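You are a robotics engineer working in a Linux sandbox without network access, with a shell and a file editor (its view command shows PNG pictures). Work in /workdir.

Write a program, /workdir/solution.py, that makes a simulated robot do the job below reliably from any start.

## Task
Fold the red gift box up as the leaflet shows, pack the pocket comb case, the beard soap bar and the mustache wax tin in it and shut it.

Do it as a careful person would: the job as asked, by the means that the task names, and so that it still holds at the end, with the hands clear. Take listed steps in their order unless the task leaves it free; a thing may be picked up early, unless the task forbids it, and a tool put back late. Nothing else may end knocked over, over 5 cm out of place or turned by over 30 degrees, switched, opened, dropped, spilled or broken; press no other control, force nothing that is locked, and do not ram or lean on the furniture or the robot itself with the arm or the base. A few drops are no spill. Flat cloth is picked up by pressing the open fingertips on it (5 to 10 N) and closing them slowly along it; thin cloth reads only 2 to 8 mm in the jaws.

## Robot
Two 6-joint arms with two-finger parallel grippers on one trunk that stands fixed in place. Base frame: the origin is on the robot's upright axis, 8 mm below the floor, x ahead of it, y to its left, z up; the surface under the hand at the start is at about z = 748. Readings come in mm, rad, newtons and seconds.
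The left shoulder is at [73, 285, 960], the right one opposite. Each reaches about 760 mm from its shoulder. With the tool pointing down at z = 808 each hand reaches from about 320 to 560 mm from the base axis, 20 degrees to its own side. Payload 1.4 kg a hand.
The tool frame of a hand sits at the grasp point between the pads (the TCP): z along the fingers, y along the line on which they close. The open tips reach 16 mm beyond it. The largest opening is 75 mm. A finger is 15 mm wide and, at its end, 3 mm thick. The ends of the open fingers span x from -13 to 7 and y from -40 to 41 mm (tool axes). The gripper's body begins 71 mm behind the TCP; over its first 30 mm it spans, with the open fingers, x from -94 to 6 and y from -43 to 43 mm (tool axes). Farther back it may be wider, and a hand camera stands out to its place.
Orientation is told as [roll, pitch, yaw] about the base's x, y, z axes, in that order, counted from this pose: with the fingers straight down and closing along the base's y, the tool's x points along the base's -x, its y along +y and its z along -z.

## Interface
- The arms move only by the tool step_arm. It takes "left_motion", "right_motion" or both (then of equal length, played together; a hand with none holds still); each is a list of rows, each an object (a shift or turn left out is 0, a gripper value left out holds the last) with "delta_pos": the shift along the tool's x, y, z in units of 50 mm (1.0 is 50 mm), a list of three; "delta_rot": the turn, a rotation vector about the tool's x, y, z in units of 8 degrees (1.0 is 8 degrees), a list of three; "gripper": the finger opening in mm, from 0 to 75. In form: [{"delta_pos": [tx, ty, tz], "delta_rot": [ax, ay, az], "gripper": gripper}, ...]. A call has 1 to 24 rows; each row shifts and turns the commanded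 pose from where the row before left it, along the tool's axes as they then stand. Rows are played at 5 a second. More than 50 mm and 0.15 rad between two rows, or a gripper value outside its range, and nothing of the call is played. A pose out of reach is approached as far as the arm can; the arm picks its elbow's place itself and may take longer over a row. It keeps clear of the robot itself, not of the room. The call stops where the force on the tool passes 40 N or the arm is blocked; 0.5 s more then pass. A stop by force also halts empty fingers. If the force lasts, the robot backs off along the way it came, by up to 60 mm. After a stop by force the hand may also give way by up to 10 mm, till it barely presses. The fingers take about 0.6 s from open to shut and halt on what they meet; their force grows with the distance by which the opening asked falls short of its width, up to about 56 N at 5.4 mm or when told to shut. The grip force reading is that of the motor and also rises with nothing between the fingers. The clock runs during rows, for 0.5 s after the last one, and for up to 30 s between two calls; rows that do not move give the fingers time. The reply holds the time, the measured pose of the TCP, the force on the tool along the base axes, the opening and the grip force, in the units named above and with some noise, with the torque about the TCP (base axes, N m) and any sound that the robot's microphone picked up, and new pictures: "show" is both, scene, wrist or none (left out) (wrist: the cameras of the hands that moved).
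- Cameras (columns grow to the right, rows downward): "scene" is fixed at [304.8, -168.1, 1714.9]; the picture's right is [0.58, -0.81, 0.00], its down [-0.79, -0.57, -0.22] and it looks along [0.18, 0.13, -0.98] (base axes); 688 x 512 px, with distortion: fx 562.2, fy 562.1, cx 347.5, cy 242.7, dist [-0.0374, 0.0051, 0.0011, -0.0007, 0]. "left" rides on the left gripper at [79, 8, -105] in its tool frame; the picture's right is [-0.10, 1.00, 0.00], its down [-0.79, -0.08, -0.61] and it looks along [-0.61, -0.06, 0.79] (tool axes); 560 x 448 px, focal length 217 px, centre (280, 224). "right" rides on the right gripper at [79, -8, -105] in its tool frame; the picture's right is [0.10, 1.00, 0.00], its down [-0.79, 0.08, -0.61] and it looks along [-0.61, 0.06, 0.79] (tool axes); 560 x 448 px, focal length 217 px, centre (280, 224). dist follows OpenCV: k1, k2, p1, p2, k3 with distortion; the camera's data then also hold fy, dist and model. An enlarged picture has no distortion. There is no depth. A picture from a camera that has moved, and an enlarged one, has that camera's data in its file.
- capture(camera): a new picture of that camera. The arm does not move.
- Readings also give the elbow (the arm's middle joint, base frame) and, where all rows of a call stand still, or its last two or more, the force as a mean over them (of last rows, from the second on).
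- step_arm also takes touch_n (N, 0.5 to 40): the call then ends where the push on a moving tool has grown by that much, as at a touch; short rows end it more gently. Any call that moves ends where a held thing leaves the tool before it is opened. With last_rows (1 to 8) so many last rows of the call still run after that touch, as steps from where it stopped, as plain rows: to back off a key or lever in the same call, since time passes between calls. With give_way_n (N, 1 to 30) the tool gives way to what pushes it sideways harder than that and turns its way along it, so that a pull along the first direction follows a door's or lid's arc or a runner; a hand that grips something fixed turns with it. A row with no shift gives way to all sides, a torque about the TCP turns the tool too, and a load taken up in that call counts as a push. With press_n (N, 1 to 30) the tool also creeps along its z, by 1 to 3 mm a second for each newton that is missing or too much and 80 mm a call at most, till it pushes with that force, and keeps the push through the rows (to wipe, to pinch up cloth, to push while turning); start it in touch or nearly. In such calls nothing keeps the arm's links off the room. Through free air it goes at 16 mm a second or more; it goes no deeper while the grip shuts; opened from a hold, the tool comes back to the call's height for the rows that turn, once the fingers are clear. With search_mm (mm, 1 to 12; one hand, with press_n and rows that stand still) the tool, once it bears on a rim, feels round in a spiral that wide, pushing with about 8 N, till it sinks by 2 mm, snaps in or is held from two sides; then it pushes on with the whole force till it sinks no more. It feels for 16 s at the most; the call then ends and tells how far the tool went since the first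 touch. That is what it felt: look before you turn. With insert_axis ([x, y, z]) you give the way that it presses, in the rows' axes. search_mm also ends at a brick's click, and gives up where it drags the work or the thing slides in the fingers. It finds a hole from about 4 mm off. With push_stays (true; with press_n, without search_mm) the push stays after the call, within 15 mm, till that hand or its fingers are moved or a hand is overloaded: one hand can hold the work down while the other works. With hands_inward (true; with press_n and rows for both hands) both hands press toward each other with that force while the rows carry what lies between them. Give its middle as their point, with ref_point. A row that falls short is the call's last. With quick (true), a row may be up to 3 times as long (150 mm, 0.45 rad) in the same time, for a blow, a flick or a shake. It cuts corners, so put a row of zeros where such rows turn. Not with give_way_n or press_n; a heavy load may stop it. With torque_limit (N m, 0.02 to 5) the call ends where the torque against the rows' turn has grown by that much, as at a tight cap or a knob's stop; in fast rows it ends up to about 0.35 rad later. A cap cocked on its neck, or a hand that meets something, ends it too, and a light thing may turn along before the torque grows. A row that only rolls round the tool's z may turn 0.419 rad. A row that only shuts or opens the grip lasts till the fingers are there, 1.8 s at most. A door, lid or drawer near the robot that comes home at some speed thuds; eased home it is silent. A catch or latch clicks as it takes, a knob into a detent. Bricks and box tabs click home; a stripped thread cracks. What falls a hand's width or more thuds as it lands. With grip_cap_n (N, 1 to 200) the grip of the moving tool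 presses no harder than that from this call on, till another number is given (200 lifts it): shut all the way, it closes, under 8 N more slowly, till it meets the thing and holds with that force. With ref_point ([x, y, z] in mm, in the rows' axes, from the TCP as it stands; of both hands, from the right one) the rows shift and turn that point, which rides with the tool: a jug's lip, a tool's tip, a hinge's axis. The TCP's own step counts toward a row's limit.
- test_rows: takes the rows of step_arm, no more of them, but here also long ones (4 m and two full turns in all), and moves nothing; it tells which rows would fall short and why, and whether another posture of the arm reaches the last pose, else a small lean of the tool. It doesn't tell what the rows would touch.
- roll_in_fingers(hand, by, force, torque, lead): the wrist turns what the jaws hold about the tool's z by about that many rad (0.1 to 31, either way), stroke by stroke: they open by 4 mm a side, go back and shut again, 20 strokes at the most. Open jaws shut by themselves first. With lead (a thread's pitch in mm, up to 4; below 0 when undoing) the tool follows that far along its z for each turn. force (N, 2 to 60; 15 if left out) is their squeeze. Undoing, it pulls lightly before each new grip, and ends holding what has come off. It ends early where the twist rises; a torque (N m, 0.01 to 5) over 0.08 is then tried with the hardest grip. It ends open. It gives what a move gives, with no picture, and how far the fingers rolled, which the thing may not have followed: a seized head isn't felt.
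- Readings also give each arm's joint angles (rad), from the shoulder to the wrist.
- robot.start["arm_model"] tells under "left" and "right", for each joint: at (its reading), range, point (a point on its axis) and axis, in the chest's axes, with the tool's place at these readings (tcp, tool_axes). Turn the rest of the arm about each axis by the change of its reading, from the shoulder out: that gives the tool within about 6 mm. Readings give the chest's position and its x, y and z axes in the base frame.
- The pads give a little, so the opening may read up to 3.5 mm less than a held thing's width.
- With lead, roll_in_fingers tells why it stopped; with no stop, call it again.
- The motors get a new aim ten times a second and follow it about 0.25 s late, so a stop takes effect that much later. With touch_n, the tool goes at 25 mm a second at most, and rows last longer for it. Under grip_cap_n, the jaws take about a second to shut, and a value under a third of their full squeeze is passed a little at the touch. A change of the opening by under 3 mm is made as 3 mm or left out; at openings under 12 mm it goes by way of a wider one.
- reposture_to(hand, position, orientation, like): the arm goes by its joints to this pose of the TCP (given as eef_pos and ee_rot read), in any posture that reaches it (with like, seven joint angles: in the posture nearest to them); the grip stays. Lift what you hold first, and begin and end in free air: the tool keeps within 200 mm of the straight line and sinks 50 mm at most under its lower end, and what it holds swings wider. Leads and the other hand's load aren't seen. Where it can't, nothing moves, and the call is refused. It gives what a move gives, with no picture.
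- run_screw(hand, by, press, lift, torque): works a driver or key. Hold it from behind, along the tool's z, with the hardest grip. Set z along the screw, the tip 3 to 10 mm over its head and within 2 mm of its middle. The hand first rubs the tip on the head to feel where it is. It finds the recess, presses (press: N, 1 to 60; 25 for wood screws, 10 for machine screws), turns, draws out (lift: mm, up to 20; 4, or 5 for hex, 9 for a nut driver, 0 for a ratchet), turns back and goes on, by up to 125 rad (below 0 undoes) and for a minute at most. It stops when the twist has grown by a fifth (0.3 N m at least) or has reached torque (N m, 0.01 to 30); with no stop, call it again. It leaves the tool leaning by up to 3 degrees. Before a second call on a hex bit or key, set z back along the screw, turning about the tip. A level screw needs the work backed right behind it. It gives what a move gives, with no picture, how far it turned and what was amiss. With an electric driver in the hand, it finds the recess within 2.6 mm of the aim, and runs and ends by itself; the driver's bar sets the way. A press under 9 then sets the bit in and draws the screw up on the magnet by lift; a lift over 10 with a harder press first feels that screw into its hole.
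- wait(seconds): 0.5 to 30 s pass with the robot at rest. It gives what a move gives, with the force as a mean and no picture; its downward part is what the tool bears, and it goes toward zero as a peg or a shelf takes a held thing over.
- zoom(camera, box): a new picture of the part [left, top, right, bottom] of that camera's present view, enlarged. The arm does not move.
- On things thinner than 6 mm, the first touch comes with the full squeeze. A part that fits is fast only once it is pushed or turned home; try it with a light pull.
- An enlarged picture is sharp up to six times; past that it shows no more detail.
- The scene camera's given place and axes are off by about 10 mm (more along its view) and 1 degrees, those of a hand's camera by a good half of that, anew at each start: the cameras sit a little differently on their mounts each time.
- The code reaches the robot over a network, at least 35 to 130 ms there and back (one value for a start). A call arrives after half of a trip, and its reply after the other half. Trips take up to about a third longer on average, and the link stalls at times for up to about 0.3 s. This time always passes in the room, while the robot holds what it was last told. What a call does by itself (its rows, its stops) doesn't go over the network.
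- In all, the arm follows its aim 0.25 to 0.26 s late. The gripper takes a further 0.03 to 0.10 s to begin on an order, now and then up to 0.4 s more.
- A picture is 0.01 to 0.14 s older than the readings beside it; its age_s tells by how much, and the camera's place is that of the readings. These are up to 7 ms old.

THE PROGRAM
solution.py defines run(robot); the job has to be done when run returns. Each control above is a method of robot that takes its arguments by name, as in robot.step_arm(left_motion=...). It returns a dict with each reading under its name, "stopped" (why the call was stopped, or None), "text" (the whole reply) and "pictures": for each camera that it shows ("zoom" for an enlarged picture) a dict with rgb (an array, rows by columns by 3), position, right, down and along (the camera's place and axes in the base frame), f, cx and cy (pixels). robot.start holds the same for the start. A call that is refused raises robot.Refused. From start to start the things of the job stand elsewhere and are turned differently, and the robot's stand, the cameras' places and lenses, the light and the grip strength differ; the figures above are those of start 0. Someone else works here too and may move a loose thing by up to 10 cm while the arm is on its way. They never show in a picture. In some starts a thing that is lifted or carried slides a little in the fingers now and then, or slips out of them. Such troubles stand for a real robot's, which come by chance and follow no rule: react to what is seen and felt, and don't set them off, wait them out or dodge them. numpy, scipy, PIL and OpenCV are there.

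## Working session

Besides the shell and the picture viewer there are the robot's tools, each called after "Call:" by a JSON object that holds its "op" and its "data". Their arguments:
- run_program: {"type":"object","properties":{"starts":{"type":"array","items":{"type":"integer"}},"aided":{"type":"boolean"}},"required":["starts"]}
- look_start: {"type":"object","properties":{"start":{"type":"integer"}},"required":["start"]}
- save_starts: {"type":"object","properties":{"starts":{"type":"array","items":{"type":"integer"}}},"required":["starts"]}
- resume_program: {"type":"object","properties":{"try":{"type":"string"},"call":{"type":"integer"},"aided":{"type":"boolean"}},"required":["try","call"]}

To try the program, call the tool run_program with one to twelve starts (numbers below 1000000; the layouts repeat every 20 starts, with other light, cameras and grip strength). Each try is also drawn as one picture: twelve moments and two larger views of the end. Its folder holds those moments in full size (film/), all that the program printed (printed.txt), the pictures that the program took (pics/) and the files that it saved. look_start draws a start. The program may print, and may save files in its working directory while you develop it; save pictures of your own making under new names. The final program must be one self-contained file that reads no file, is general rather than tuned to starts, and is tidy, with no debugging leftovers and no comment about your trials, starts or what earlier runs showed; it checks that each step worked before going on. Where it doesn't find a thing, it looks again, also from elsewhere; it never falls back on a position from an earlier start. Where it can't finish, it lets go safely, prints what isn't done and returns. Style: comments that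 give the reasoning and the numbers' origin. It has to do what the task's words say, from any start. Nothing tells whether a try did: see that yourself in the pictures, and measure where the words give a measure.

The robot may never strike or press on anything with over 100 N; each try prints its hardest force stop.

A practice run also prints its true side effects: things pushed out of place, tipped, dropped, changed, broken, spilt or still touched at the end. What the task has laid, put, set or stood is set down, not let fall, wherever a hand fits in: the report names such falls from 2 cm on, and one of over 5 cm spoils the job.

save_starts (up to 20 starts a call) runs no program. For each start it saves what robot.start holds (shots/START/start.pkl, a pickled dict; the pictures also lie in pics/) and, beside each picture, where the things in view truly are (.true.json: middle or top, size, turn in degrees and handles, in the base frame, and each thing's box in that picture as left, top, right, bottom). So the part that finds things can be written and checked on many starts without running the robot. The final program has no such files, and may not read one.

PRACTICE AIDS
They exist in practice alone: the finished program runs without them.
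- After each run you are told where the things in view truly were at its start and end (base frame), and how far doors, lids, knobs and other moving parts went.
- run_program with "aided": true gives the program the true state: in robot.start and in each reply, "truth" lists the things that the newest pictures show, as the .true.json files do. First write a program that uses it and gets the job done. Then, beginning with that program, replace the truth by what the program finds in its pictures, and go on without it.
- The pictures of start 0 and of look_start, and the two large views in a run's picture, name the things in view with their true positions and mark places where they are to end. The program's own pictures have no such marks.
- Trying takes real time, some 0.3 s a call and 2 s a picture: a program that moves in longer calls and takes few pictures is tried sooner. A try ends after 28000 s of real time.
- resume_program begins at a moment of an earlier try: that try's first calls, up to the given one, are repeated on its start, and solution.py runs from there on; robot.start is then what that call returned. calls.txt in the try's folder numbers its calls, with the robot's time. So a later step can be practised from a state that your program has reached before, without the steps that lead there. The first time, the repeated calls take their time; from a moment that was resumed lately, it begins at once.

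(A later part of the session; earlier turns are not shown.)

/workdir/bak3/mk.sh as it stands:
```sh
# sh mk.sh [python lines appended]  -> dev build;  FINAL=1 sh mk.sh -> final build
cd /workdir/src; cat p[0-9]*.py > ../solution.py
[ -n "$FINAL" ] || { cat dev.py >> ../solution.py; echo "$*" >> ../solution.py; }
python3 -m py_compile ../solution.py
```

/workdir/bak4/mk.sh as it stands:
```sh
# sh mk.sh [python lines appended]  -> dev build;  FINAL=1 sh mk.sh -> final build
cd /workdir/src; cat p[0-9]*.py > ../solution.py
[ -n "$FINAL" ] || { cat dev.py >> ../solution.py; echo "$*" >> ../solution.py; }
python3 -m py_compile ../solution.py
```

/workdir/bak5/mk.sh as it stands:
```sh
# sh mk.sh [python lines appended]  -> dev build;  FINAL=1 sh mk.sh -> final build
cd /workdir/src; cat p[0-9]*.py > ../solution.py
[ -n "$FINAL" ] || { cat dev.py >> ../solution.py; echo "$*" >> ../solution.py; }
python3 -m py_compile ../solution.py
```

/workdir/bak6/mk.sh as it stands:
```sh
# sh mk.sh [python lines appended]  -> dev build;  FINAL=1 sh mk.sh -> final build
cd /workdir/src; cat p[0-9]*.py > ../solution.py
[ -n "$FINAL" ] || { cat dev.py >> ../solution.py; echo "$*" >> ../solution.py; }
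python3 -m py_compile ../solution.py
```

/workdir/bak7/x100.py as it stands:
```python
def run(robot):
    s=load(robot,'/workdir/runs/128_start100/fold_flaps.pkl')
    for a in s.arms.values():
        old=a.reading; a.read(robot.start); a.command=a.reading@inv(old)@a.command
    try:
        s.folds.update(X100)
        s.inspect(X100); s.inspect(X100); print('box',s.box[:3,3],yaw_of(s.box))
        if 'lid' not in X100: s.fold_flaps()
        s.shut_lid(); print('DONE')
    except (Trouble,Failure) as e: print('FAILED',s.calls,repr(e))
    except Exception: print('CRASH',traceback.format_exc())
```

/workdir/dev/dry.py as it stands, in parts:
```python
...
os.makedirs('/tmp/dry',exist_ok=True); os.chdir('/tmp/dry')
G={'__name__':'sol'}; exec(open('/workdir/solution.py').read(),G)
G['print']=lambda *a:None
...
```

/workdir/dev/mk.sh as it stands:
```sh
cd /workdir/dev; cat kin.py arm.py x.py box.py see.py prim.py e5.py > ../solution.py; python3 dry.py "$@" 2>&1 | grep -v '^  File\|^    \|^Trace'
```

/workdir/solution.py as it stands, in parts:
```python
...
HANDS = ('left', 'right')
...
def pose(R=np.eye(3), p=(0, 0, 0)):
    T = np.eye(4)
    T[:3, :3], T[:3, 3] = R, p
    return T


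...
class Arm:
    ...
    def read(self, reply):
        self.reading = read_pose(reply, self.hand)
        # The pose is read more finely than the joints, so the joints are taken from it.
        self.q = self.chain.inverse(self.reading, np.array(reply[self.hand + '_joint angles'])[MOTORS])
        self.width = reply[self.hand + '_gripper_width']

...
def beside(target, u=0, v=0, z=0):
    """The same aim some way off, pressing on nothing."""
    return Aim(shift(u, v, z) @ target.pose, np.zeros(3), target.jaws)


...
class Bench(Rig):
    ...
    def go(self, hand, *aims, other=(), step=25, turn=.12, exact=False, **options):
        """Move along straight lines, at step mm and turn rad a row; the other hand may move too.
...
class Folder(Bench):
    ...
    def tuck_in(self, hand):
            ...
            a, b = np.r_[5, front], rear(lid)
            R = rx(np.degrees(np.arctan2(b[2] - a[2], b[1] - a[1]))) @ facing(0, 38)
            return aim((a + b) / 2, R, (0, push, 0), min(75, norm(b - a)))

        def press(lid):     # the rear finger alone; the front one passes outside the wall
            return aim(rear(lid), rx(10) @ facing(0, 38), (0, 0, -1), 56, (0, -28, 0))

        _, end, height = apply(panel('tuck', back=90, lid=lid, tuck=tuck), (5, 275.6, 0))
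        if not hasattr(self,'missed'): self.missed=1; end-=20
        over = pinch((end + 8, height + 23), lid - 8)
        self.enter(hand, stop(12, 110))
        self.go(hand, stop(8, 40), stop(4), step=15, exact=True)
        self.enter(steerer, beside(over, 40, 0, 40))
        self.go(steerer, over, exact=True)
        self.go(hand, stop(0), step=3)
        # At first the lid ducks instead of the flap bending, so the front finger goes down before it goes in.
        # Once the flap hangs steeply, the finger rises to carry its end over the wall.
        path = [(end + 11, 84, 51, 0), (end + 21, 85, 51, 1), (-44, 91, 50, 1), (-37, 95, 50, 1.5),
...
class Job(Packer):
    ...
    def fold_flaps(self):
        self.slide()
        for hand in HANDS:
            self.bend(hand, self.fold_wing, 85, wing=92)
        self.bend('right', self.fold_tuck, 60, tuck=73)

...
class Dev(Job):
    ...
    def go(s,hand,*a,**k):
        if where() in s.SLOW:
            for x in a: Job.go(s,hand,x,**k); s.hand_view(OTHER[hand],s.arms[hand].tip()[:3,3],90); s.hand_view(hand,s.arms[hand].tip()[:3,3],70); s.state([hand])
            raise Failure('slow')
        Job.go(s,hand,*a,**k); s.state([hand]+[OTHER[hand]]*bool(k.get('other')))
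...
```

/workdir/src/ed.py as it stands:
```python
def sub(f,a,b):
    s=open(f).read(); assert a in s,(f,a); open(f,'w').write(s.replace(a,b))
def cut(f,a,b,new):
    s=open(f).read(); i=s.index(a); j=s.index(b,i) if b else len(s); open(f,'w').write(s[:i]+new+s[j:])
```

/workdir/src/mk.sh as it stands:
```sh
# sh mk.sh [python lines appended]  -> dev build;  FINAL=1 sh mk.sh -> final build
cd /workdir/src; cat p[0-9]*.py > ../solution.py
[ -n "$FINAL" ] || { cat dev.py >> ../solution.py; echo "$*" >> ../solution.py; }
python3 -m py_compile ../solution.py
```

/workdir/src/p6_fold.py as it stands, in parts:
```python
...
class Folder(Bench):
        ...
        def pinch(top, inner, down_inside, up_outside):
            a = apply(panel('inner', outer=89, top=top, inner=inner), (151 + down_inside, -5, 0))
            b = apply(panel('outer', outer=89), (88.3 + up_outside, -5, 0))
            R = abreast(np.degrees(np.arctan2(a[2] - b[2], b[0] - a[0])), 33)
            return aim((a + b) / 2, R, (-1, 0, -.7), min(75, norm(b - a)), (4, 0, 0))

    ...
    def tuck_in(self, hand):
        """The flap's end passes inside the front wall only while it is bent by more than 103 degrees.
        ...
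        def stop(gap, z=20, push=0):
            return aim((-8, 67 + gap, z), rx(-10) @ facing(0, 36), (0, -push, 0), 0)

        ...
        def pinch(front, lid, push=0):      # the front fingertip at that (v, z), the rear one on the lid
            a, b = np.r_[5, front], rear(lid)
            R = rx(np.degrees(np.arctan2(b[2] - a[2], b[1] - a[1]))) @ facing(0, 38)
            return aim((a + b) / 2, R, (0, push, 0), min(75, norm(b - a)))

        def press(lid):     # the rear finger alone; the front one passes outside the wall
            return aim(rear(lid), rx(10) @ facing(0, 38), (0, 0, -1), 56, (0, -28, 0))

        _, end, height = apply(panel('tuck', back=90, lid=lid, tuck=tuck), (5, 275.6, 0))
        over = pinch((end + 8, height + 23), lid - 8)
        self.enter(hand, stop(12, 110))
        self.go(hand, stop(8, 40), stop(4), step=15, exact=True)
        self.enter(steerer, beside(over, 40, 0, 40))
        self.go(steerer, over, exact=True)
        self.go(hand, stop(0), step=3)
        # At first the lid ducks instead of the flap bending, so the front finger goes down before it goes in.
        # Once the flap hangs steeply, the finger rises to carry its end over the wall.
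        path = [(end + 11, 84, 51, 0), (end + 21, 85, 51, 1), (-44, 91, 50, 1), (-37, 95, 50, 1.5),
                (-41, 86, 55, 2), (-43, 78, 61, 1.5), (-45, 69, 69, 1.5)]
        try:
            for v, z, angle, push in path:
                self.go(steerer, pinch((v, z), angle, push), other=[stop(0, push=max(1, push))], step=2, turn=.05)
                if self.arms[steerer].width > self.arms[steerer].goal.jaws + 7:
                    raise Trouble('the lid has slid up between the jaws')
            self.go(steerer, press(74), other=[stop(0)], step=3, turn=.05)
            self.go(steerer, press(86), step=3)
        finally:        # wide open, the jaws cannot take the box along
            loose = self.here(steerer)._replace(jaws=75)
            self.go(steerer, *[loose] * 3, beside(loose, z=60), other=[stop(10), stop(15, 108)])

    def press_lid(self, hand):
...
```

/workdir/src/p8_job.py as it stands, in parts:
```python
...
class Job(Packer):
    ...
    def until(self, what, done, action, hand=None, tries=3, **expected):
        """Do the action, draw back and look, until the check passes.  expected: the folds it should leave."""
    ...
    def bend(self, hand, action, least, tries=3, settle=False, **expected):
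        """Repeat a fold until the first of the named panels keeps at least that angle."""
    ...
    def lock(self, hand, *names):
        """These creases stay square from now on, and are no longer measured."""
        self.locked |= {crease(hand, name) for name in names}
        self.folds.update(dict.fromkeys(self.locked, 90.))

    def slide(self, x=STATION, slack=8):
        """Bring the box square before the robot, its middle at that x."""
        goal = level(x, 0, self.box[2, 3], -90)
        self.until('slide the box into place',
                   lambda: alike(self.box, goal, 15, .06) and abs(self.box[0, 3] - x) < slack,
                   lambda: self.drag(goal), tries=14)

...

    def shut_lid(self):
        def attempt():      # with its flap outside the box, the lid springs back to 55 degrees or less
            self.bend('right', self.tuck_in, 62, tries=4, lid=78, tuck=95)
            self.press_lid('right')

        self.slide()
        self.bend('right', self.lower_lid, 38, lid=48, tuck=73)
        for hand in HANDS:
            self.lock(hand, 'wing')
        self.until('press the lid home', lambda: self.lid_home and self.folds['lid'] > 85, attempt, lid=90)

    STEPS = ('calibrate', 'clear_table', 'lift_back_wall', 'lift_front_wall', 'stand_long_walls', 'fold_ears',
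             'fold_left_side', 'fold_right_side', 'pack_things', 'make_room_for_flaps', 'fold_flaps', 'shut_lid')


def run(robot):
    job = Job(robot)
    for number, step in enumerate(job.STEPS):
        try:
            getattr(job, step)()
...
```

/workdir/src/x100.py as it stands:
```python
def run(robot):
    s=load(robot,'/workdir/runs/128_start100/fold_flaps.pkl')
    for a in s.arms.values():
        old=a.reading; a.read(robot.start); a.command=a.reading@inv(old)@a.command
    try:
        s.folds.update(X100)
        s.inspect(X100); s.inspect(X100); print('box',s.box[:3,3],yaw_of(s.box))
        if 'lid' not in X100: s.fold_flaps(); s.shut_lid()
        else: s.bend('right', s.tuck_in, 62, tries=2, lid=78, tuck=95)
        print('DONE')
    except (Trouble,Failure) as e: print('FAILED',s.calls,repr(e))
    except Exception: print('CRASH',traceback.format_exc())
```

```bash
cd /workdir/src; cat > e.py <<'EOF'
from ed import *
sub('p6_fold.py', """            self.go(steerer, *[loose] * 3, beside(loose, z=60), other=[stop(10), stop(15, 108)])
""", """            self.go(steerer, *[loose] * 3, beside(loose, *-75 * loose.pose[:3, 2]), other=[stop(10)])
            self.go(hand, stop(15, 108))
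""")
cut('p8_job.py', "    def shut_lid(self):", "    STEPS = ", """    def shut_lid(self):
        def lower():
            self.bend('right', self.lower_lid, 45, lid=50, tuck=73)

        def lead_in(hand):
            lower()         # a miss may have drawn the lid up again
            self.tuck_in(hand)

        def attempt():      # with its flap outside the box, the lid springs back to about 55 degrees
            self.bend('right', lead_in, 64, tries=5, lid=78, tuck=95)
            self.press_lid('right')

        self.slide()
        lower()
        for hand in HANDS:
            self.lock(hand, 'wing')
        self.until('press the lid home', lambda: self.lid_home and self.folds['lid'] > 85, attempt, lid=90)

""")
EOF
python3 e.py; sh mk.sh "RESUME=('128_start106','fold_flaps')"; python3 - <<'EOF'
s=open('/workdir/solution.py').read()
s=s.replace("        over = pinch((end + 8,","        if not hasattr(self,'missed'): self.missed=1; end-=20\n        over = pinch((end + 8,")
open('/workdir/solution.py','w').write(s)
EOF
```

```text
(no output)
```

Call:
{"op": "resume_program", "data": {"try": "128_start106", "call": 988, "aided": true}}

```text
start 106: the program ran to its end; ended at 1914 s after 119 calls; force stops 0; side effects: none; picture: runs/139_start106/film.png
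truly, at the start (base frame, mm): red gift box middle [292.0, -52.0, 738.0], turned -46.0 degrees; pocket comb case middle [551.0, -173.0, 745.0], turned 141.0 degrees; red gift box inside top [295.0, -49.0, 739.0], turned -46.0 degrees; beard soap bar middle [529.0, -365.0, 747.0], turned -5.0 degrees; mustache wax tin middle [248.0, 356.0, 746.0], turned -156.0 degrees; red gift box right front ear middle [309.0, -190.0, 738.0], turned to -0.0 degrees (shut 90.0, open 0.0); red gift box left back ear middle [276.0, 85.0, 738.0], turned to 0.0 degrees (shut 90.0, open 0.0); red gift box left lid wing middle [345.0, 139.0, 738.0], turned to 0.0 degrees (shut 90.0, open 0.0); red gift box right wall top middle [396.0, -159.0, 738.0], turned to 0.0 degrees (shut 90.0, open 0.0); red gift box right outer wall middle [374.0, -137.0, 738.0], turned to -0.0 degrees (shut 90.0, open 0.0); red gift box right inner wall middle [417.0, -182.0, 738.0], turned to 0.0 degrees (shut 90.0, open 0.0); red gift box back wall middle [354.0, 7.0, 738.0], turned to -0.0 degrees (shut 90.0, open 0.0); red gift box lid middle [414.0, 65.0, 738.0], turned to -0.0 degrees (shut 90.0, open 0.0); red gift box left outer wall middle [211.0, 33.0, 738.0], turned to -0.0 degrees (shut 90.0, open 0.0); red gift box right back ear middle [429.0, -74.0, 738.0], turned to 0.0 degrees (shut 90.0, open 0.0); red gift box front wall middle [231.0, -111.0, 738.0], turned to 0.0 degrees (shut 90.0, open 0.0)
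truly, at the end (base frame, mm): pocket comb case middle [372.0, -18.0, 747.0], turned -95.0 degrees; beard soap bar middle [414.0, -35.0, 749.0], turned 88.0 degrees; red gift box right wall top middle [388.0, -85.0, 796.0], turned to 95.5 degrees (shut 90.0, open 0.0); red gift box left wall top middle [389.0, 87.0, 796.0], turned to 96.4 degrees (shut 90.0, open 0.0); red gift box right outer wall middle [388.0, -88.0, 767.0], turned to 89.6 degrees (shut 90.0, open 0.0); red gift box left outer wall middle [389.0, 89.0, 767.0], turned to 89.6 degrees (shut 90.0, open 0.0); red gift box right lid wing middle [387.0, -79.0, 772.0], turned to 89.9 degrees (shut 90.0, open 0.0); red gift box left lid wing middle [388.0, 81.0, 772.0], turned to 89.4 degrees (shut 90.0, open 0.0); red gift box right inner wall middle [388.0, -83.0, 767.0], turned to 84.3 degrees (shut 90.0, open 0.0); red gift box left inner wall middle [389.0, 85.0, 767.0], turned to 83.9 degrees (shut 90.0, open 0.0); red gift box lid middle [388.0, 1.0, 794.0], turned to 91.1 degrees (shut 90.0, open 0.0); red gift box front wall middle [332.0, 1.0, 767.0], turned to 89.3 degrees (shut 90.0, open 0.0); red gift box tuck flap middle [334.0, 1.0, 766.0], turned to 88.5 degrees (shut 90.0, open 0.0); red gift box back wall middle [444.0, 1.0, 767.0], turned to 91.1 degrees (shut 90.0, open 0.0)
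truly, parts that move: red gift box right front ear turns from 90 (shut) to 0 (open) degrees: -0 at the start, -0 to -0 on the way, -0 at the end; red gift box left back ear turns from 90 (shut) to 0 (open) degrees: 0 at the start, 0 to 90.1 on the way, 90 at the end; red gift box left lid wing turns from 90 (shut) to 0 (open) degrees: 0 at the start, 0 to 89.4 on the way, 89.4 at the end; red gift box right wall top turns from 90 (shut) to 0 (open) degrees: 0 at the start, 0 to 95.7 on the way, 95.5 at the end; red gift box right outer wall turns from 90 (shut) to 0 (open) degrees: -0 at the start, -0 to 89.6 on the way, 89.6 at the end; red gift box right inner wall turns from 90 (shut) to 0 (open) degrees: 0 at the start, 0 to 84.4 on the way, 84.3 at the end; red gift box back wall turns from 90 (shut) to 0 (open) degrees: -0 at the start, -0 to 91.3 on the way, 91.1 at the end; red gift box lid turns from 90 (shut) to 0 (open) degrees: -0 at the start, -0 to 91.1 on the way, 91.1 at the end
```

```bash
cd /workdir/runs/$(ls /workdir/runs | sort -n | tail -1); pwd; cat o.txt; grep  "tuck_in:\(25\|3\|4\)\|back_off" trace.txt | sed 's/R\[[^]]*\] g0 F\[[^]]*\]//' | cut -c1-150; cd /workdir/src; sh mk.sh "X100=dict(tuck=63,lid=50)"; cat x100.py >> ../solution.py; python3 -m py_compile ../solution.py
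```

```text
/workdir/runs/139_start106
1012 lower_lid r sh0.69 l=51 tk=74
fold the lid: the lid has slid up between the jaws
1041 tuck_in r mv[ 2 -5  0] l=43 tk=75
1064 lower_lid r l=52 tk=75
1094 tuck_in r l=88 tk=87(94)
1106 press_lid r sh0.71 l=90
-- shut_lid 1106
DONE
real 251 s
1026 tuck_in:25 L[  3.5 -37.7 123.8] g74 F[-2  0  0] 
1028 tuck_in:33 L[  6.1 -38.7  97.7] g74 F[-1  2  0]  
1029 tuck_in:33 L[  4.9 -31.1 100.7] g74 F[0 1 0]  
1030 tuck_in:33 L[  0.8  -9.5 113.1] g51 F[-1  0  1]  box[ 2.8 -5.7  0.5] l=28 tk=106
1031 tuck_in:33 L[  1.2  -6.8 114. ] g51 F[ 1 -3  3]  box[ 2.8 -5.9  0.3]
1032 tuck_in:40 L[ 49.8 -48.2 152.5] g75 F[-2  1  1]  box[ 2.3 -5.8  0.1] l=41 tk=77
1033 tuck_in:41  box[ 2.2 -5.8  0.1]
1034 back_off:13 L[ 80.2 -70.4 199.2] g75 F[ 0 -1 -2] box[ 2.3 -5.8  0.1]
1035 back_off:13 R[ 21.8  90.8 160.8] g10 F[-1  0  1] box[ 2.3 -5.8  0.1]
1076 tuck_in:25 L[  4.2 -29.9 118.9] g69 F[ 0  1 -1] 
1078 tuck_in:33 L[  4.5 -34.9  95.8] g66 F[0 1 0]   l=59 tk=90
1079 tuck_in:33 L[  4.5 -26.7  98.7] g56 F[0 0 2]   l=56 tk=108
1080 tuck_in:33 L[  4.3 -26.1  99. ] g48 F[ 1 -3  1]   l=54 tk=113
1081 tuck_in:33 L[  4.5 -19.3 102.3] g40 F[ 0 -4  0]   l=50 tk=125
1082 tuck_in:33 L[  4.7 -17.8  99.5] g40 F[-1 -2  2]   l=53 tk=131
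1083 tuck_in:33 L[  4.5 -24.3  90.7] g40 F[ 0 -1  1]   l=58 tk=126
1084 tuck_in:33 L[  4.4 -26.9  82.3] g37 F[ 1 -1  1]   l=63
1085 tuck_in:36 L[  4.2 -46.5  78.8] g55 F[0 0 1]   l=73 tk=102
1086 tuck_in:37 L[  4.5 -49.2  63.7] g55 F[-1 -1  1]  l=85 tk=94
1087 tuck_in:40 L[ 49.6 -62.2 119.5] g75 F[-1  1  0]  
1088 tuck_in:41  
```

Call:
{"op": "resume_program", "data": {"try": "127_start100", "call": 1443, "aided": true}}

```text
start 100: the program ran to its end; ended at 2903 s after 74 calls; force stops 0; side effects: none; picture: runs/140_start100/film.png
truly, at the start (base frame, mm): red gift box middle [396.0, -114.0, 745.0], turned -63.0 degrees; pocket comb case middle [626.0, -272.0, 752.0], turned -112.0 degrees; red gift box inside top [400.0, -112.0, 746.0], turned -63.0 degrees; beard soap bar middle [349.0, -385.0, 754.0], turned 56.0 degrees; mustache wax tin middle [573.0, 156.0, 753.0], turned 122.0 degrees; red gift box left wall top middle [330.0, 19.0, 745.0], turned to 0.0 degrees (shut 90.0, open 0.0); red gift box left inner wall middle [316.0, 47.0, 745.0], turned to 0.0 degrees (shut 90.0, open 0.0); red gift box left front ear middle [272.0, -52.0, 745.0], turned to -0.0 degrees (shut 90.0, open 0.0); red gift box left outer wall middle [344.0, -9.0, 745.0], turned to -0.0 degrees (shut 90.0, open 0.0); red gift box right front ear middle [371.0, -250.0, 745.0], turned to -0.0 degrees (shut 90.0, open 0.0); red gift box left back ear middle [421.0, 22.0, 745.0], turned to 0.0 degrees (shut 90.0, open 0.0); red gift box right wall top middle [462.0, -247.0, 745.0], turned to 0.0 degrees (shut 90.0, open 0.0); red gift box right outer wall middle [448.0, -219.0, 745.0], turned to -0.0 degrees (shut 90.0, open 0.0); red gift box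 front wall middle [320.0, -152.0, 745.0], turned to 0.0 degrees (shut 90.0, open 0.0); red gift box right inner wall middle [476.0, -275.0, 745.0], turned to 0.0 degrees (shut 90.0, open 0.0); red gift box back wall middle [472.0, -76.0, 745.0], turned to -0.0 degrees (shut 90.0, open 0.0)
truly, at the end (base frame, mm): red gift box middle [428.0, -10.0, 745.0], turned -103.0 degrees; pocket comb case middle [402.0, -21.0, 754.0], turned -99.0 degrees; beard soap bar middle [446.0, -48.0, 756.0], turned 78.0 degrees; red gift box right wall top middle [409.0, -94.0, 803.0], turned to 95.7 degrees (shut 90.0, open 0.0); red gift box right lid wing middle [408.0, -87.0, 787.0], turned to 91.1 degrees (shut 90.0, open 0.0); red gift box right outer wall middle [409.0, -97.0, 775.0], turned to 89.6 degrees (shut 90.0, open 0.0); red gift box right inner wall middle [410.0, -92.0, 774.0], turned to 83.8 degrees (shut 90.0, open 0.0); red gift box left wall top middle [447.0, 74.0, 803.0], turned to 95.9 degrees (shut 90.0, open 0.0); red gift box left lid wing middle [443.0, 69.0, 787.0], turned to 89.0 degrees (shut 90.0, open 0.0); red gift box left outer wall middle [448.0, 76.0, 775.0], turned to 89.6 degrees (shut 90.0, open 0.0); red gift box tuck flap middle [376.0, 2.0, 788.0], turned to 95.3 degrees (shut 90.0, open 0.0); red gift box front wall middle [374.0, 2.0, 774.0], turned to 90.1 degrees (shut 90.0, open 0.0); red gift box lid middle [429.0, -10.0, 809.0], turned to 83.8 degrees (shut 90.0, open 0.0)
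truly, parts that move: red gift box left wall top turns from 90 (shut) to 0 (open) degrees: 0 at the start, 0 to 96 on the way, 95.9 at the end; red gift box left inner wall turns from 90 (shut) to 0 (open) degrees: 0 at the start, 0 to 84 on the way, 83.9 at the end; red gift box left front ear turns from 90 (shut) to 0 (open) degrees: -0 at the start, -0 to -0 on the way, -0 at the end; red gift box left outer wall turns from 90 (shut) to 0 (open) degrees: -0 at the start, -0 to 89.6 on the way, 89.6 at the end; red gift box right front ear turns from 90 (shut) to 0 (open) degrees: -0 at the start, -0 to -0 on the way, -0 at the end; red gift box left back ear turns from 90 (shut) to 0 (open) degrees: 0 at the start, 0 to 0 on the way, 0 at the end; red gift box right wall top turns from 90 (shut) to 0 (open) degrees: 0 at the start, 0 to 95.7 on the way, 95.7 at the end; red gift box right outer wall turns from 90 (shut) to 0 (open) degrees: -0 at the start, -0 to 89.6 on the way, 89.6 at the end
```

```bash
cd /workdir/runs/$(ls /workdir/runs | sort -n | tail -1); pwd; cat o.txt; grep  "tuck_in:\(24\|3\|4\)\|back_off" trace.txt | sed 's/R\[[^]]*\] g0 F\[[^]]*\]//' | cut -c1-150
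```

```text
/workdir/runs/140_start100
1246 fold_tuck r mv[ 4 21 -5] l=55 Rw=95 tk=65
1251 fold_tuck r l=55 tk=65
box [416.3  -2.7 746.3] -97.87212273240377
1285 tuck_in r mv[ 0  6 -2] sh0.70 l=55 tk=66
1315 tuck_in r sh0.72 l=90(84) tk=84(95)
DONE
1265 tuck_in:24 L[  4.4 -35.1 119. ] g73 F[ 0 -1  0] 
1267 tuck_in:32 L[  1.2 -37.6 101.1] g73 F[-1  1  0]   l=59 tk=79
1268 tuck_in:32 L[  0.8 -29.5 105.6] g62 F[0 1 1]   l=66 tk=81
1269 tuck_in:32 L[  0.5 -30.7 104.7] g48 F[ 2 -3  2]   l=69 tk=86
1270 tuck_in:32 L[  1.4 -31.  101.2] g41 F[ 2 -5  2]  box[-1.1  2.1 -1.3] tk=91
1271 tuck_in:32 L[  4.2 -31.3  95.2] g41 F[ 0 -3  2]  box[-1.   2.6 -1.8] l=74
1272 tuck_in:32 L[  4.  -33.7  89.2] g41 F[ 1 -3  1]  box[-1.   3.6 -2.2] l=78 tk=87
1273 tuck_in:32 L[  3.6 -36.5  79.8] g38 F[ 2 -3  1]  box[-0.9  4.6 -2.3] f=91 l=82 tk=83
1274 tuck_in:35 L[  0.9 -50.1  82. ] g57 F[ 1 -2  1]  box[-0.9  5.6 -2.2] l=74 tk=69
1275 tuck_in:36 L[  1.6 -51.3  69. ] g57 F[0 0 1] box[-0.9  5.6 -2.2] l=82
1276 tuck_in:39 L[ 48.4 -64.2 123.1] g75 F[ 0  1 -1]  box[-1.1  5.6 -2.3] l=52
1277 tuck_in:40  box[-1.1  5.6 -2.3]
1295 tuck_in:24 L[  5.  -34.1 118.7] g72 F[ 1 -2  0] 
1297 tuck_in:32 L[  1.7 -37.1 101.3] g72 F[-1  2  0]   l=60 tk=79
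1298 tuck_in:32 L[  1.4 -30.2 104.1] g61 F[1 0 1]   l=64 tk=87
1299 tuck_in:32 L[  1.  -28.3 105.3] g48 F[ 1 -4  1]   l=61 tk=104
1300 tuck_in:32 L[  1.3 -26.2 104. ] g40 F[ 0 -4  1]   tk=115
1301 tuck_in:32 L[  3.6 -23.3 101.7] g40 F[ 0 -1  1]   l=63 tk=125
1302 tuck_in:32 L[  2.3 -26.3  95.6] g40 F[ 0 -2  1]  box[-1.   0.8 -1.6] l=66 tk=122
1303 tuck_in:32 L[  2.5 -31.2  84.2] g37 F[ 1 -2  1]  box[-1.1  1.  -1.6] l=72 tk=118
1304 tuck_in:35 L[  1.4 -48.7  81.3] g54 F[-1 -1  2]  box[-1.2  1.6 -1.6] tk=102
1305 tuck_in:36 L[  1.3 -51.2  67.6] g54 F[0 1 1] box[-1.2  1.6 -1.6] l=84 tk=95
1306 tuck_in:39 L[ 49.3 -64.  121.7] g75 F[ 0  0 -1]  box[-1.2  1.6 -1.6]
1307 tuck_in:40  box[-1.2  1.6 -1.6]
```

```bash
cd /workdir/src; cat > e.py <<'EOF'
from ed import *
sub('p6_fold.py', "(end + 11, 84, 51, 0), (end + 21, 85, 51, 1), (-44, 91, 50, 1), (-37, 95, 50, 1.5),", "(end + 10, 80, 51, 0), (end + 19, 86, 51, .5), (-47, 94, 48, 1), (-36, 99, 48, 1.5),")
EOF
python3 e.py; sh mk.sh "X100=dict(tuck=63,lid=50)"; cat x100.py >> ../solution.py; python3 -m py_compile ../solution.py
```

```text
(no output)
```

Call:
{"op": "resume_program", "data": {"try": "127_start100", "call": 1443, "aided": true}}

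```text
start 100: the program ran to its end; ended at 2908 s after 78 calls; force stops 0; side effects: none; picture: runs/141_start100/film.png
truly, at the start (base frame, mm): red gift box middle [396.0, -114.0, 745.0], turned -63.0 degrees; pocket comb case middle [626.0, -272.0, 752.0], turned -112.0 degrees; red gift box inside top [400.0, -112.0, 746.0], turned -63.0 degrees; beard soap bar middle [349.0, -385.0, 754.0], turned 56.0 degrees; mustache wax tin middle [573.0, 156.0, 753.0], turned 122.0 degrees; red gift box left wall top middle [330.0, 19.0, 745.0], turned to 0.0 degrees (shut 90.0, open 0.0); red gift box left inner wall middle [316.0, 47.0, 745.0], turned to 0.0 degrees (shut 90.0, open 0.0); red gift box left front ear middle [272.0, -52.0, 745.0], turned to -0.0 degrees (shut 90.0, open 0.0); red gift box left outer wall middle [344.0, -9.0, 745.0], turned to -0.0 degrees (shut 90.0, open 0.0); red gift box right front ear middle [371.0, -250.0, 745.0], turned to -0.0 degrees (shut 90.0, open 0.0); red gift box left back ear middle [421.0, 22.0, 745.0], turned to 0.0 degrees (shut 90.0, open 0.0); red gift box right wall top middle [462.0, -247.0, 745.0], turned to 0.0 degrees (shut 90.0, open 0.0); red gift box right outer wall middle [448.0, -219.0, 745.0], turned to -0.0 degrees (shut 90.0, open 0.0); red gift box front wall middle [320.0, -152.0, 745.0], turned to 0.0 degrees (shut 90.0, open 0.0); red gift box right inner wall middle [476.0, -275.0, 745.0], turned to 0.0 degrees (shut 90.0, open 0.0); red gift box back wall middle [472.0, -76.0, 745.0], turned to -0.0 degrees (shut 90.0, open 0.0)
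truly, at the end (base frame, mm): red gift box middle [424.0, -10.0, 745.0], turned -102.0 degrees; pocket comb case middle [397.0, -21.0, 754.0], turned -99.0 degrees; beard soap bar middle [442.0, -47.0, 756.0], turned 79.0 degrees; red gift box right wall top middle [406.0, -94.0, 803.0], turned to 95.7 degrees (shut 90.0, open 0.0); red gift box right lid wing middle [404.0, -87.0, 788.0], turned to 91.1 degrees (shut 90.0, open 0.0); red gift box right outer wall middle [405.0, -96.0, 775.0], turned to 89.6 degrees (shut 90.0, open 0.0); red gift box right inner wall middle [406.0, -91.0, 774.0], turned to 83.8 degrees (shut 90.0, open 0.0); red gift box left wall top middle [442.0, 74.0, 803.0], turned to 95.9 degrees (shut 90.0, open 0.0); red gift box left lid wing middle [438.0, 69.0, 788.0], turned to 89.0 degrees (shut 90.0, open 0.0); red gift box left outer wall middle [443.0, 77.0, 775.0], turned to 89.6 degrees (shut 90.0, open 0.0); red gift box left inner wall middle [442.0, 72.0, 774.0], turned to 83.9 degrees (shut 90.0, open 0.0); red gift box tuck flap middle [372.0, 2.0, 790.0], turned to 95.8 degrees (shut 90.0, open 0.0); red gift box front wall middle [369.0, 2.0, 774.0], turned to 89.9 degrees (shut 90.0, open 0.0); red gift box lid middle [425.0, -10.0, 810.0], turned to 83.0 degrees (shut 90.0, open 0.0)
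truly, parts that move: red gift box left wall top turns from 90 (shut) to 0 (open) degrees: 0 at the start, 0 to 96 on the way, 95.9 at the end; red gift box left inner wall turns from 90 (shut) to 0 (open) degrees: 0 at the start, 0 to 84 on the way, 83.9 at the end; red gift box left front ear turns from 90 (shut) to 0 (open) degrees: -0 at the start, -0 to -0 on the way, -0 at the end; red gift box left outer wall turns from 90 (shut) to 0 (open) degrees: -0 at the start, -0 to 89.6 on the way, 89.6 at the end; red gift box right front ear turns from 90 (shut) to 0 (open) degrees: -0 at the start, -0 to -0 on the way, -0 at the end; red gift box left back ear turns from 90 (shut) to 0 (open) degrees: 0 at the start, 0 to 0 on the way, 0 at the end; red gift box right wall top turns from 90 (shut) to 0 (open) degrees: 0 at the start, 0 to 95.7 on the way, 95.7 at the end; red gift box right outer wall turns from 90 (shut) to 0 (open) degrees: -0 at the start, -0 to 89.6 on the way, 89.6 at the end
```

```bash
cd /workdir/runs/$(ls /workdir/runs | sort -n | tail -1); pwd; cat o.txt; grep  "tuck_in:\(24\|32\)\|back_off" trace.txt | sed 's/R\[[^]]*\] g0 F\[[^]]*\]//' | cut -c1-150; cd /workdir/src; sh mk.sh "RESUME=('124_start54','fold_flaps'); Dev.lid_home=False"
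```

```text
/workdir/runs/141_start100
1246 fold_tuck r mv[ 4 21 -5] l=55 Rw=95 tk=65
1251 fold_tuck r l=55 tk=65
box [416.3  -2.7 746.3] -97.87052474939999
1285 tuck_in r mv[ 0  4 -2] sh0.71 l=55 tk=66
1319 tuck_in r sh0.66 l=90(83) tk=85(96)
DONE
1265 tuck_in:24 L[  2.7 -37.3 118.7] g73 F[ 1 -2  0] 
1267 tuck_in:32 L[  3.2 -35.7 100.5] g73 F[-1  1  0]  box[ 0.4 -2.3 -0.3] l=62 tk=80
1268 tuck_in:32 L[ -0.6 -34.3 103.1] g64 F[ 1 -3  0]  box[ 0.4 -2.3 -0.3] l=64
1269 tuck_in:32 L[  0.5 -31.9 104.3] g52 F[ 0 -4  1]  box[ 0.3 -1.9 -0.5] l=67 tk=84
1270 tuck_in:32 L[  2.1 -30.4 103.8] g41 F[ 2 -5  2]   tk=98
1271 tuck_in:32 L[  4.7 -32.9  95.5] g41 F[ 0 -2  0]   l=72 tk=93
1272 tuck_in:32 L[  4.3 -34.9  89. ] g41 F[ 2 -4  3]  box[-0.8  2.4 -2. ] f=91 l=77 tk=90
1273 tuck_in:32 L[  3.9 -38.4  78.8] g37 F[ 1 -3  2]  box[-0.8  3.6 -2.1] l=81 tk=87
1299 tuck_in:24 L[  4.  -34.3 119.5] g72 F[ 1 -2 -1] 
1301 tuck_in:32 L[  2.9 -37.5  98.6] g72 F[0 1 1]  box[-0.2 -2.2 -0.8] l=61 tk=81
1302 tuck_in:32 L[  0.6 -34.4 101. ] g63 F[ 0 -3  0]  box[-0.2 -2.2 -0.8] tk=85
1303 tuck_in:32 L[  0.9 -28.6 105.3] g52 F[ 1 -4  0]  box[-0.2 -2.2 -0.8] l=59 tk=100
1304 tuck_in:32 L[  2.1 -23.8 107.4] g40 F[ 0 -5  1]  box[-0.7 -1.7 -1.2] l=56 tk=117
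1305 tuck_in:32 L[  4.2 -20.2 104.9] g40 F[ 0 -1  0]  box[-0.7 -1.7 -1.2] l=57 tk=130
1306 tuck_in:32 L[  1.9 -24.2  98.1] g40 F[-1 -2  2]  box[-0.7 -1.7 -1.2] l=60 tk=127
1307 tuck_in:32 L[  2.  -28.   87.3] g37 F[0 0 1]  box[-0.7 -1.7 -1.2] l=64 tk=124
```

Call:
{"op": "resume_program", "data": {"try": "124_start54", "call": 1062, "aided": true}}

```text
start 54: the program ran to its end; ended at 1902 s after 91 calls; force stops 0; side effects: none; picture: runs/142_start54/film.png
truly, at the start (base frame, mm): red gift box middle [298.0, -159.0, 744.0], turned -97.0 degrees; pocket comb case middle [478.0, -444.0, 751.0], turned 73.0 degrees; red gift box inside top [302.0, -160.0, 745.0], turned -97.0 degrees; beard soap bar middle [292.0, -422.0, 752.0], turned 68.0 degrees; mustache wax tin middle [326.0, 195.0, 752.0], turned -111.0 degrees; red gift box left wall top middle [315.0, -11.0, 744.0], turned to 0.0 degrees (shut 90.0, open 0.0); red gift box left inner wall middle [318.0, 19.0, 744.0], turned to 0.0 degrees (shut 90.0, open 0.0); red gift box left outer wall middle [311.0, -42.0, 744.0], turned to -0.0 degrees (shut 90.0, open 0.0); red gift box left front ear middle [228.0, -40.0, 744.0], turned to -0.0 degrees (shut 90.0, open 0.0); red gift box left back ear middle [393.0, -59.0, 744.0], turned to 0.0 degrees (shut 90.0, open 0.0); red gift box front wall middle [214.0, -149.0, 744.0], turned to 0.0 degrees (shut 90.0, open 0.0); red gift box right inner wall middle [278.0, -338.0, 744.0], turned to 0.0 degrees (shut 90.0, open 0.0); red gift box right wall top middle [281.0, -307.0, 744.0], turned to 0.0 degrees (shut 90.0, open 0.0); red gift box right outer wall middle [285.0, -276.0, 744.0], turned to -0.0 degrees (shut 90.0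, open 0.0); red gift box back wall middle [383.0, -169.0, 744.0], turned to -0.0 degrees (shut 90.0, open 0.0); red gift box right back ear middle [368.0, -278.0, 744.0], turned to 0.0 degrees (shut 90.0, open 0.0)
truly, at the end (base frame, mm): red gift box middle [385.0, 8.0, 744.0], turned -91.0 degrees; pocket comb case middle [361.0, -1.0, 753.0], turned -95.0 degrees; red gift box inside top [389.0, 8.0, 745.0], turned -91.0 degrees; beard soap bar middle [411.0, -23.0, 754.0], turned -89.0 degrees; mustache wax tin middle [411.0, 50.0, 754.0], turned -22.0 degrees; red gift box right wall top middle [384.0, -78.0, 802.0], turned to 88.4 degrees (shut 90.0, open 0.0); red gift box left wall top middle [386.0, 94.0, 802.0], turned to 95.8 degrees (shut 90.0, open 0.0); red gift box right front ear middle [353.0, -78.0, 771.0], turned to 89.5 degrees (shut 90.0, open 0.0); red gift box left front ear middle [355.0, 94.0, 771.0], turned to 89.6 degrees (shut 90.0, open 0.0); red gift box right outer wall middle [384.0, -81.0, 773.0], turned to 89.6 degrees (shut 90.0, open 0.0); red gift box right lid wing middle [384.0, -73.0, 778.0], turned to 88.8 degrees (shut 90.0, open 0.0); red gift box right inner wall middle [385.0, -76.0, 773.0], turned to 91.7 degrees (shut 90.0, open 0.0); red gift box left outer wall middle [386.0, 96.0, 773.0], turned to 89.6 degrees (shut 90.0, open 0.0); red gift box left inner wall middle [386.0, 92.0, 773.0], turned to 84.3 degrees (shut 90.0, open 0.0); red gift box left lid wing middle [386.0, 87.0, 778.0], turned to 92.8 degrees (shut 90.0, open 0.0); red gift box right back ear middle [415.0, -79.0, 771.0], turned to 89.6 degrees (shut 90.0, open 0.0)
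truly, parts that move: red gift box left wall top turns from 90 (shut) to 0 (open) degrees: 0 at the start, -0.2 to 102.6 on the way, 95.8 at the end; red gift box left inner wall turns from 90 (shut) to 0 (open) degrees: 0 at the start, 0 to 99.5 on the way, 84.3 at the end; red gift box left outer wall turns from 90 (shut) to 0 (open) degrees: -0 at the start, -0.6 to 90.5 on the way, 89.6 at the end; red gift box left front ear turns from 90 (shut) to 0 (open) degrees: -0 at the start, -45.8 to 157.1 on the way, 89.6 at the end; red gift box left back ear turns from 90 (shut) to 0 (open) degrees: 0 at the start, -28.7 to 161.8 on the way, 89.9 at the end; red gift box front wall turns from 90 (shut) to 0 (open) degrees: 0 at the start, 0 to 157 on the way, 89.4 at the end; red gift box right inner wall turns from 90 (shut) to 0 (open) degrees: 0 at the start, -0.4 to 107.7 on the way, 91.7 at the end; red gift box right wall top turns from 90 (shut) to 0 (open) degrees: 0 at the start, -0.4 to 103.6 on the way, 88.4 at the end
```

```bash
cd /workdir/runs/$(ls /workdir/runs | sort -n | tail -1); pwd; cat o.txt; grep  "tuck_in:\(24\|32\)\|back_off" trace.txt | sed 's/R\[[^]]*\] g0 F\[[^]]*\]//' | cut -c1-150
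```

```text
/workdir/runs/142_start54
1082 drag mv[ 0 -5 -1] sh0.66
1108 lower_lid r sh0.63 Lw=103(93) l=52(47) tk=62
1140 tuck_in r l=87 tk=89
1152 press_lid r l=90
-- shut_lid 1152
DONE
real 266 s
1122 tuck_in:24 L[  2.5 -33.6 125. ] g75 F[-1  2  0] 
1124 tuck_in:32 L[  3.4 -35.3  96.8] g75 F[0 1 1]   l=58 tk=85
1125 tuck_in:32 L[  0.4 -32.9  99.6] g63 F[ 1 -2  0]   tk=91
1126 tuck_in:32 L[  0.8 -23.5 104. ] g53 F[ 1 -4  0]   l=51 tk=108
1127 tuck_in:32 L[  0.9 -16.7 108.2] g40 F[0 0 1]   l=46 tk=121
1128 tuck_in:32 L[  1.6 -15.2 100.3] g40 F[0 0 1]   l=52 tk=131
1129 tuck_in:32 L[  0.9 -21.6  92.3] g40 F[-1 -1  1]   l=58 tk=126
1130 tuck_in:32 L[  1.  -27.1  84. ] g38 F[ 0 -1  0]   l=63 tk=123
```

```bash
cd /workdir/src; cat > e.py <<'EOF'
from ed import *
sub('p6_fold.py', "(end + 10, 80, 51, 0), (end + 19, 86, 51, .5)", "(end + 8, 80, 51, 0), (end + 18, 86, 51, .5)")
sub('p6_fold.py', "over = pinch((end + 8, height", "over = pinch((end + 7, height")
sub('x100.py', "s.fold_flaps(); s.shut_lid()", "s.bend('right', s.fold_tuck, 70, tuck=73); s.shut_lid()")
EOF
python3 e.py; sh mk.sh "X100=dict(tuck=50)"; cat x100.py >> ../solution.py; python3 -m py_compile ../solution.py
```

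```text
(no output)
```

Call:
{"op": "resume_program", "data": {"try": "127_start100", "call": 1295, "aided": true}}

```text
start 100: the program ran to its end; ended at 2789 s after 146 calls; force stops 0; side effects: none; picture: runs/143_start100/film.png
truly, at the start (base frame, mm): red gift box middle [396.0, -114.0, 745.0], turned -63.0 degrees; pocket comb case middle [626.0, -272.0, 752.0], turned -112.0 degrees; red gift box inside top [400.0, -112.0, 746.0], turned -63.0 degrees; beard soap bar middle [349.0, -385.0, 754.0], turned 56.0 degrees; mustache wax tin middle [573.0, 156.0, 753.0], turned 122.0 degrees; red gift box left wall top middle [330.0, 19.0, 745.0], turned to 0.0 degrees (shut 90.0, open 0.0); red gift box left inner wall middle [316.0, 47.0, 745.0], turned to 0.0 degrees (shut 90.0, open 0.0); red gift box left front ear middle [272.0, -52.0, 745.0], turned to -0.0 degrees (shut 90.0, open 0.0); red gift box left outer wall middle [344.0, -9.0, 745.0], turned to -0.0 degrees (shut 90.0, open 0.0); red gift box right front ear middle [371.0, -250.0, 745.0], turned to -0.0 degrees (shut 90.0, open 0.0); red gift box left back ear middle [421.0, 22.0, 745.0], turned to 0.0 degrees (shut 90.0, open 0.0); red gift box right wall top middle [462.0, -247.0, 745.0], turned to 0.0 degrees (shut 90.0, open 0.0); red gift box right outer wall middle [448.0, -219.0, 745.0], turned to -0.0 degrees (shut 90.0, open 0.0); red gift box front wall middle [320.0, -152.0, 745.0], turned to 0.0 degrees (shut 90.0, open 0.0); red gift box right inner wall middle [476.0, -275.0, 745.0], turned to 0.0 degrees (shut 90.0, open 0.0); red gift box back wall middle [472.0, -76.0, 745.0], turned to -0.0 degrees (shut 90.0, open 0.0)
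truly, at the end (base frame, mm): red gift box middle [389.0, -8.0, 745.0], turned -92.0 degrees; red gift box inside top [393.0, -9.0, 746.0], turned -92.0 degrees; beard soap bar middle [414.0, -42.0, 756.0], turned 89.0 degrees; mustache wax tin middle [407.0, 35.0, 755.0], turned -141.0 degrees; red gift box right wall top middle [386.0, -95.0, 803.0], turned to 95.8 degrees (shut 90.0, open 0.0); red gift box left wall top middle [393.0, 78.0, 803.0], turned to 96.1 degrees (shut 90.0, open 0.0); red gift box right front ear middle [354.0, -93.0, 773.0], turned to 89.5 degrees (shut 90.0, open 0.0); red gift box left front ear middle [361.0, 79.0, 773.0], turned to 89.6 degrees (shut 90.0, open 0.0); red gift box right outer wall middle [386.0, -97.0, 775.0], turned to 89.6 degrees (shut 90.0, open 0.0); red gift box left outer wall middle [393.0, 80.0, 775.0], turned to 89.6 degrees (shut 90.0, open 0.0); red gift box right lid wing middle [386.0, -88.0, 780.0], turned to 91.1 degrees (shut 90.0, open 0.0); red gift box right inner wall middle [386.0, -92.0, 774.0], turned to 83.9 degrees (shut 90.0, open 0.0); red gift box left lid wing middle [392.0, 72.0, 780.0], turned to 89.0 degrees (shut 90.0, open 0.0); red gift box left inner wall middle [393.0, 75.0, 774.0], turned to 83.9 degrees (shut 90.0, open 0.0); red gift box left back ear middle [424.0, 76.0, 772.0], turned to 89.8 degrees (shut 90.0, open 0.0); red gift box lid middle [390.0, -8.0, 801.0], turned to 91.2 degrees (shut 90.0, open 0.0)
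truly, parts that move: red gift box left wall top turns from 90 (shut) to 0 (open) degrees: 0 at the start, -0.3 to 103.1 on the way, 96.1 at the end; red gift box left inner wall turns from 90 (shut) to 0 (open) degrees: 0 at the start, 0 to 106 on the way, 83.9 at the end; red gift box left front ear turns from 90 (shut) to 0 (open) degrees: -0 at the start, -27.5 to 157.2 on the way, 89.6 at the end; red gift box left outer wall turns from 90 (shut) to 0 (open) degrees: -0 at the start, -0.1 to 90.5 on the way, 89.6 at the end; red gift box right front ear turns from 90 (shut) to 0 (open) degrees: -0 at the start, -27.6 to 158.5 on the way, 89.5 at the end; red gift box left back ear turns from 90 (shut) to 0 (open) degrees: 0 at the start, -27.9 to 160.3 on the way, 89.8 at the end; red gift box right wall top turns from 90 (shut) to 0 (open) degrees: 0 at the start, -0.6 to 103.3 on the way, 95.8 at the end; red gift box right outer wall turns from 90 (shut) to 0 (open) degrees: -0 at the start, -4 to 90.5 on the way, 89.6 at the end
```

```bash
cd /workdir/runs/$(ls /workdir/runs | sort -n | tail -1); pwd; cat o.txt; grep  "tuck_in:\(24\|32\)\|back_off\|fold_tuck:" trace.txt | sed 's/\(.\{30\}\)R\[[^]]*\] g0 F\[[^]]*\]/\1/' | cut -c1-150
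```

```text
/workdir/runs/143_start100
1246 fold_tuck r mv[0 5 2] sh0.70 tk=67
1251 fold_tuck r sh0.70 tk=67
box [400.3   1.6 746.3] -89.4959869170398
1279 fold_tuck r sh0.69 tk=78
1308 drag mv[ 1 -6  0] sh0.66
1336 lower_lid r l=52 tk=76
1370 tuck_in r sh0.62 l=89 tk=85
1387 press_lid r sh0.58 l=91
DONE
1262 fold_tuck:23 R[ -1.5  39.7 217.7] g0 F[ 2 -4 -1] 
1267 fold_tuck:24 R[ -1.3  30.6 202.6] g0 F[0 0 0] 
1268 fold_tuck:26 R[  2.2  12.2 170.2] g0 F[-2  3  1]  l=2.9 tk=87
1269 fold_tuck:26 R[  2.4  19.  143.9] g0 F[-1  0  2]  l=3.9 tk=131
1270 fold_tuck:27 
1271 fold_tuck:29 R[ -3.8  18.9 206.1] g0 F[ 2 -2 -1]  l=-0.1 tk=78
1350 tuck_in:24 L[  3.7 -32.2 116.8] g69 F[-1  0  1] 
1352 tuck_in:32 L[  2.9 -31.8  95.2] g69 F[-1  1  0]   l=61 tk=92
1353 tuck_in:32 L[  1.1 -30.3  97.6] g58 F[ 0 -1  0]   l=57 tk=100
1354 tuck_in:32 L[  1.5 -22.1 102.9] g51 F[ 2 -2  0]   l=51 tk=112
1355 tuck_in:32 L[  1.8 -16.  104.8] g40 F[ 1 -3  0]   l=48 tk=125
1356 tuck_in:32 L[  2.7 -14.1 102.8] g40 F[0 0 2]   l=51 tk=132
1357 tuck_in:32 L[  1.7 -21.1  93.3] g40 F[0 0 2]   l=56 tk=127
1358 tuck_in:32 L[  1.7 -23.3  85.9] g37 F[-1  0  1]   l=60
```

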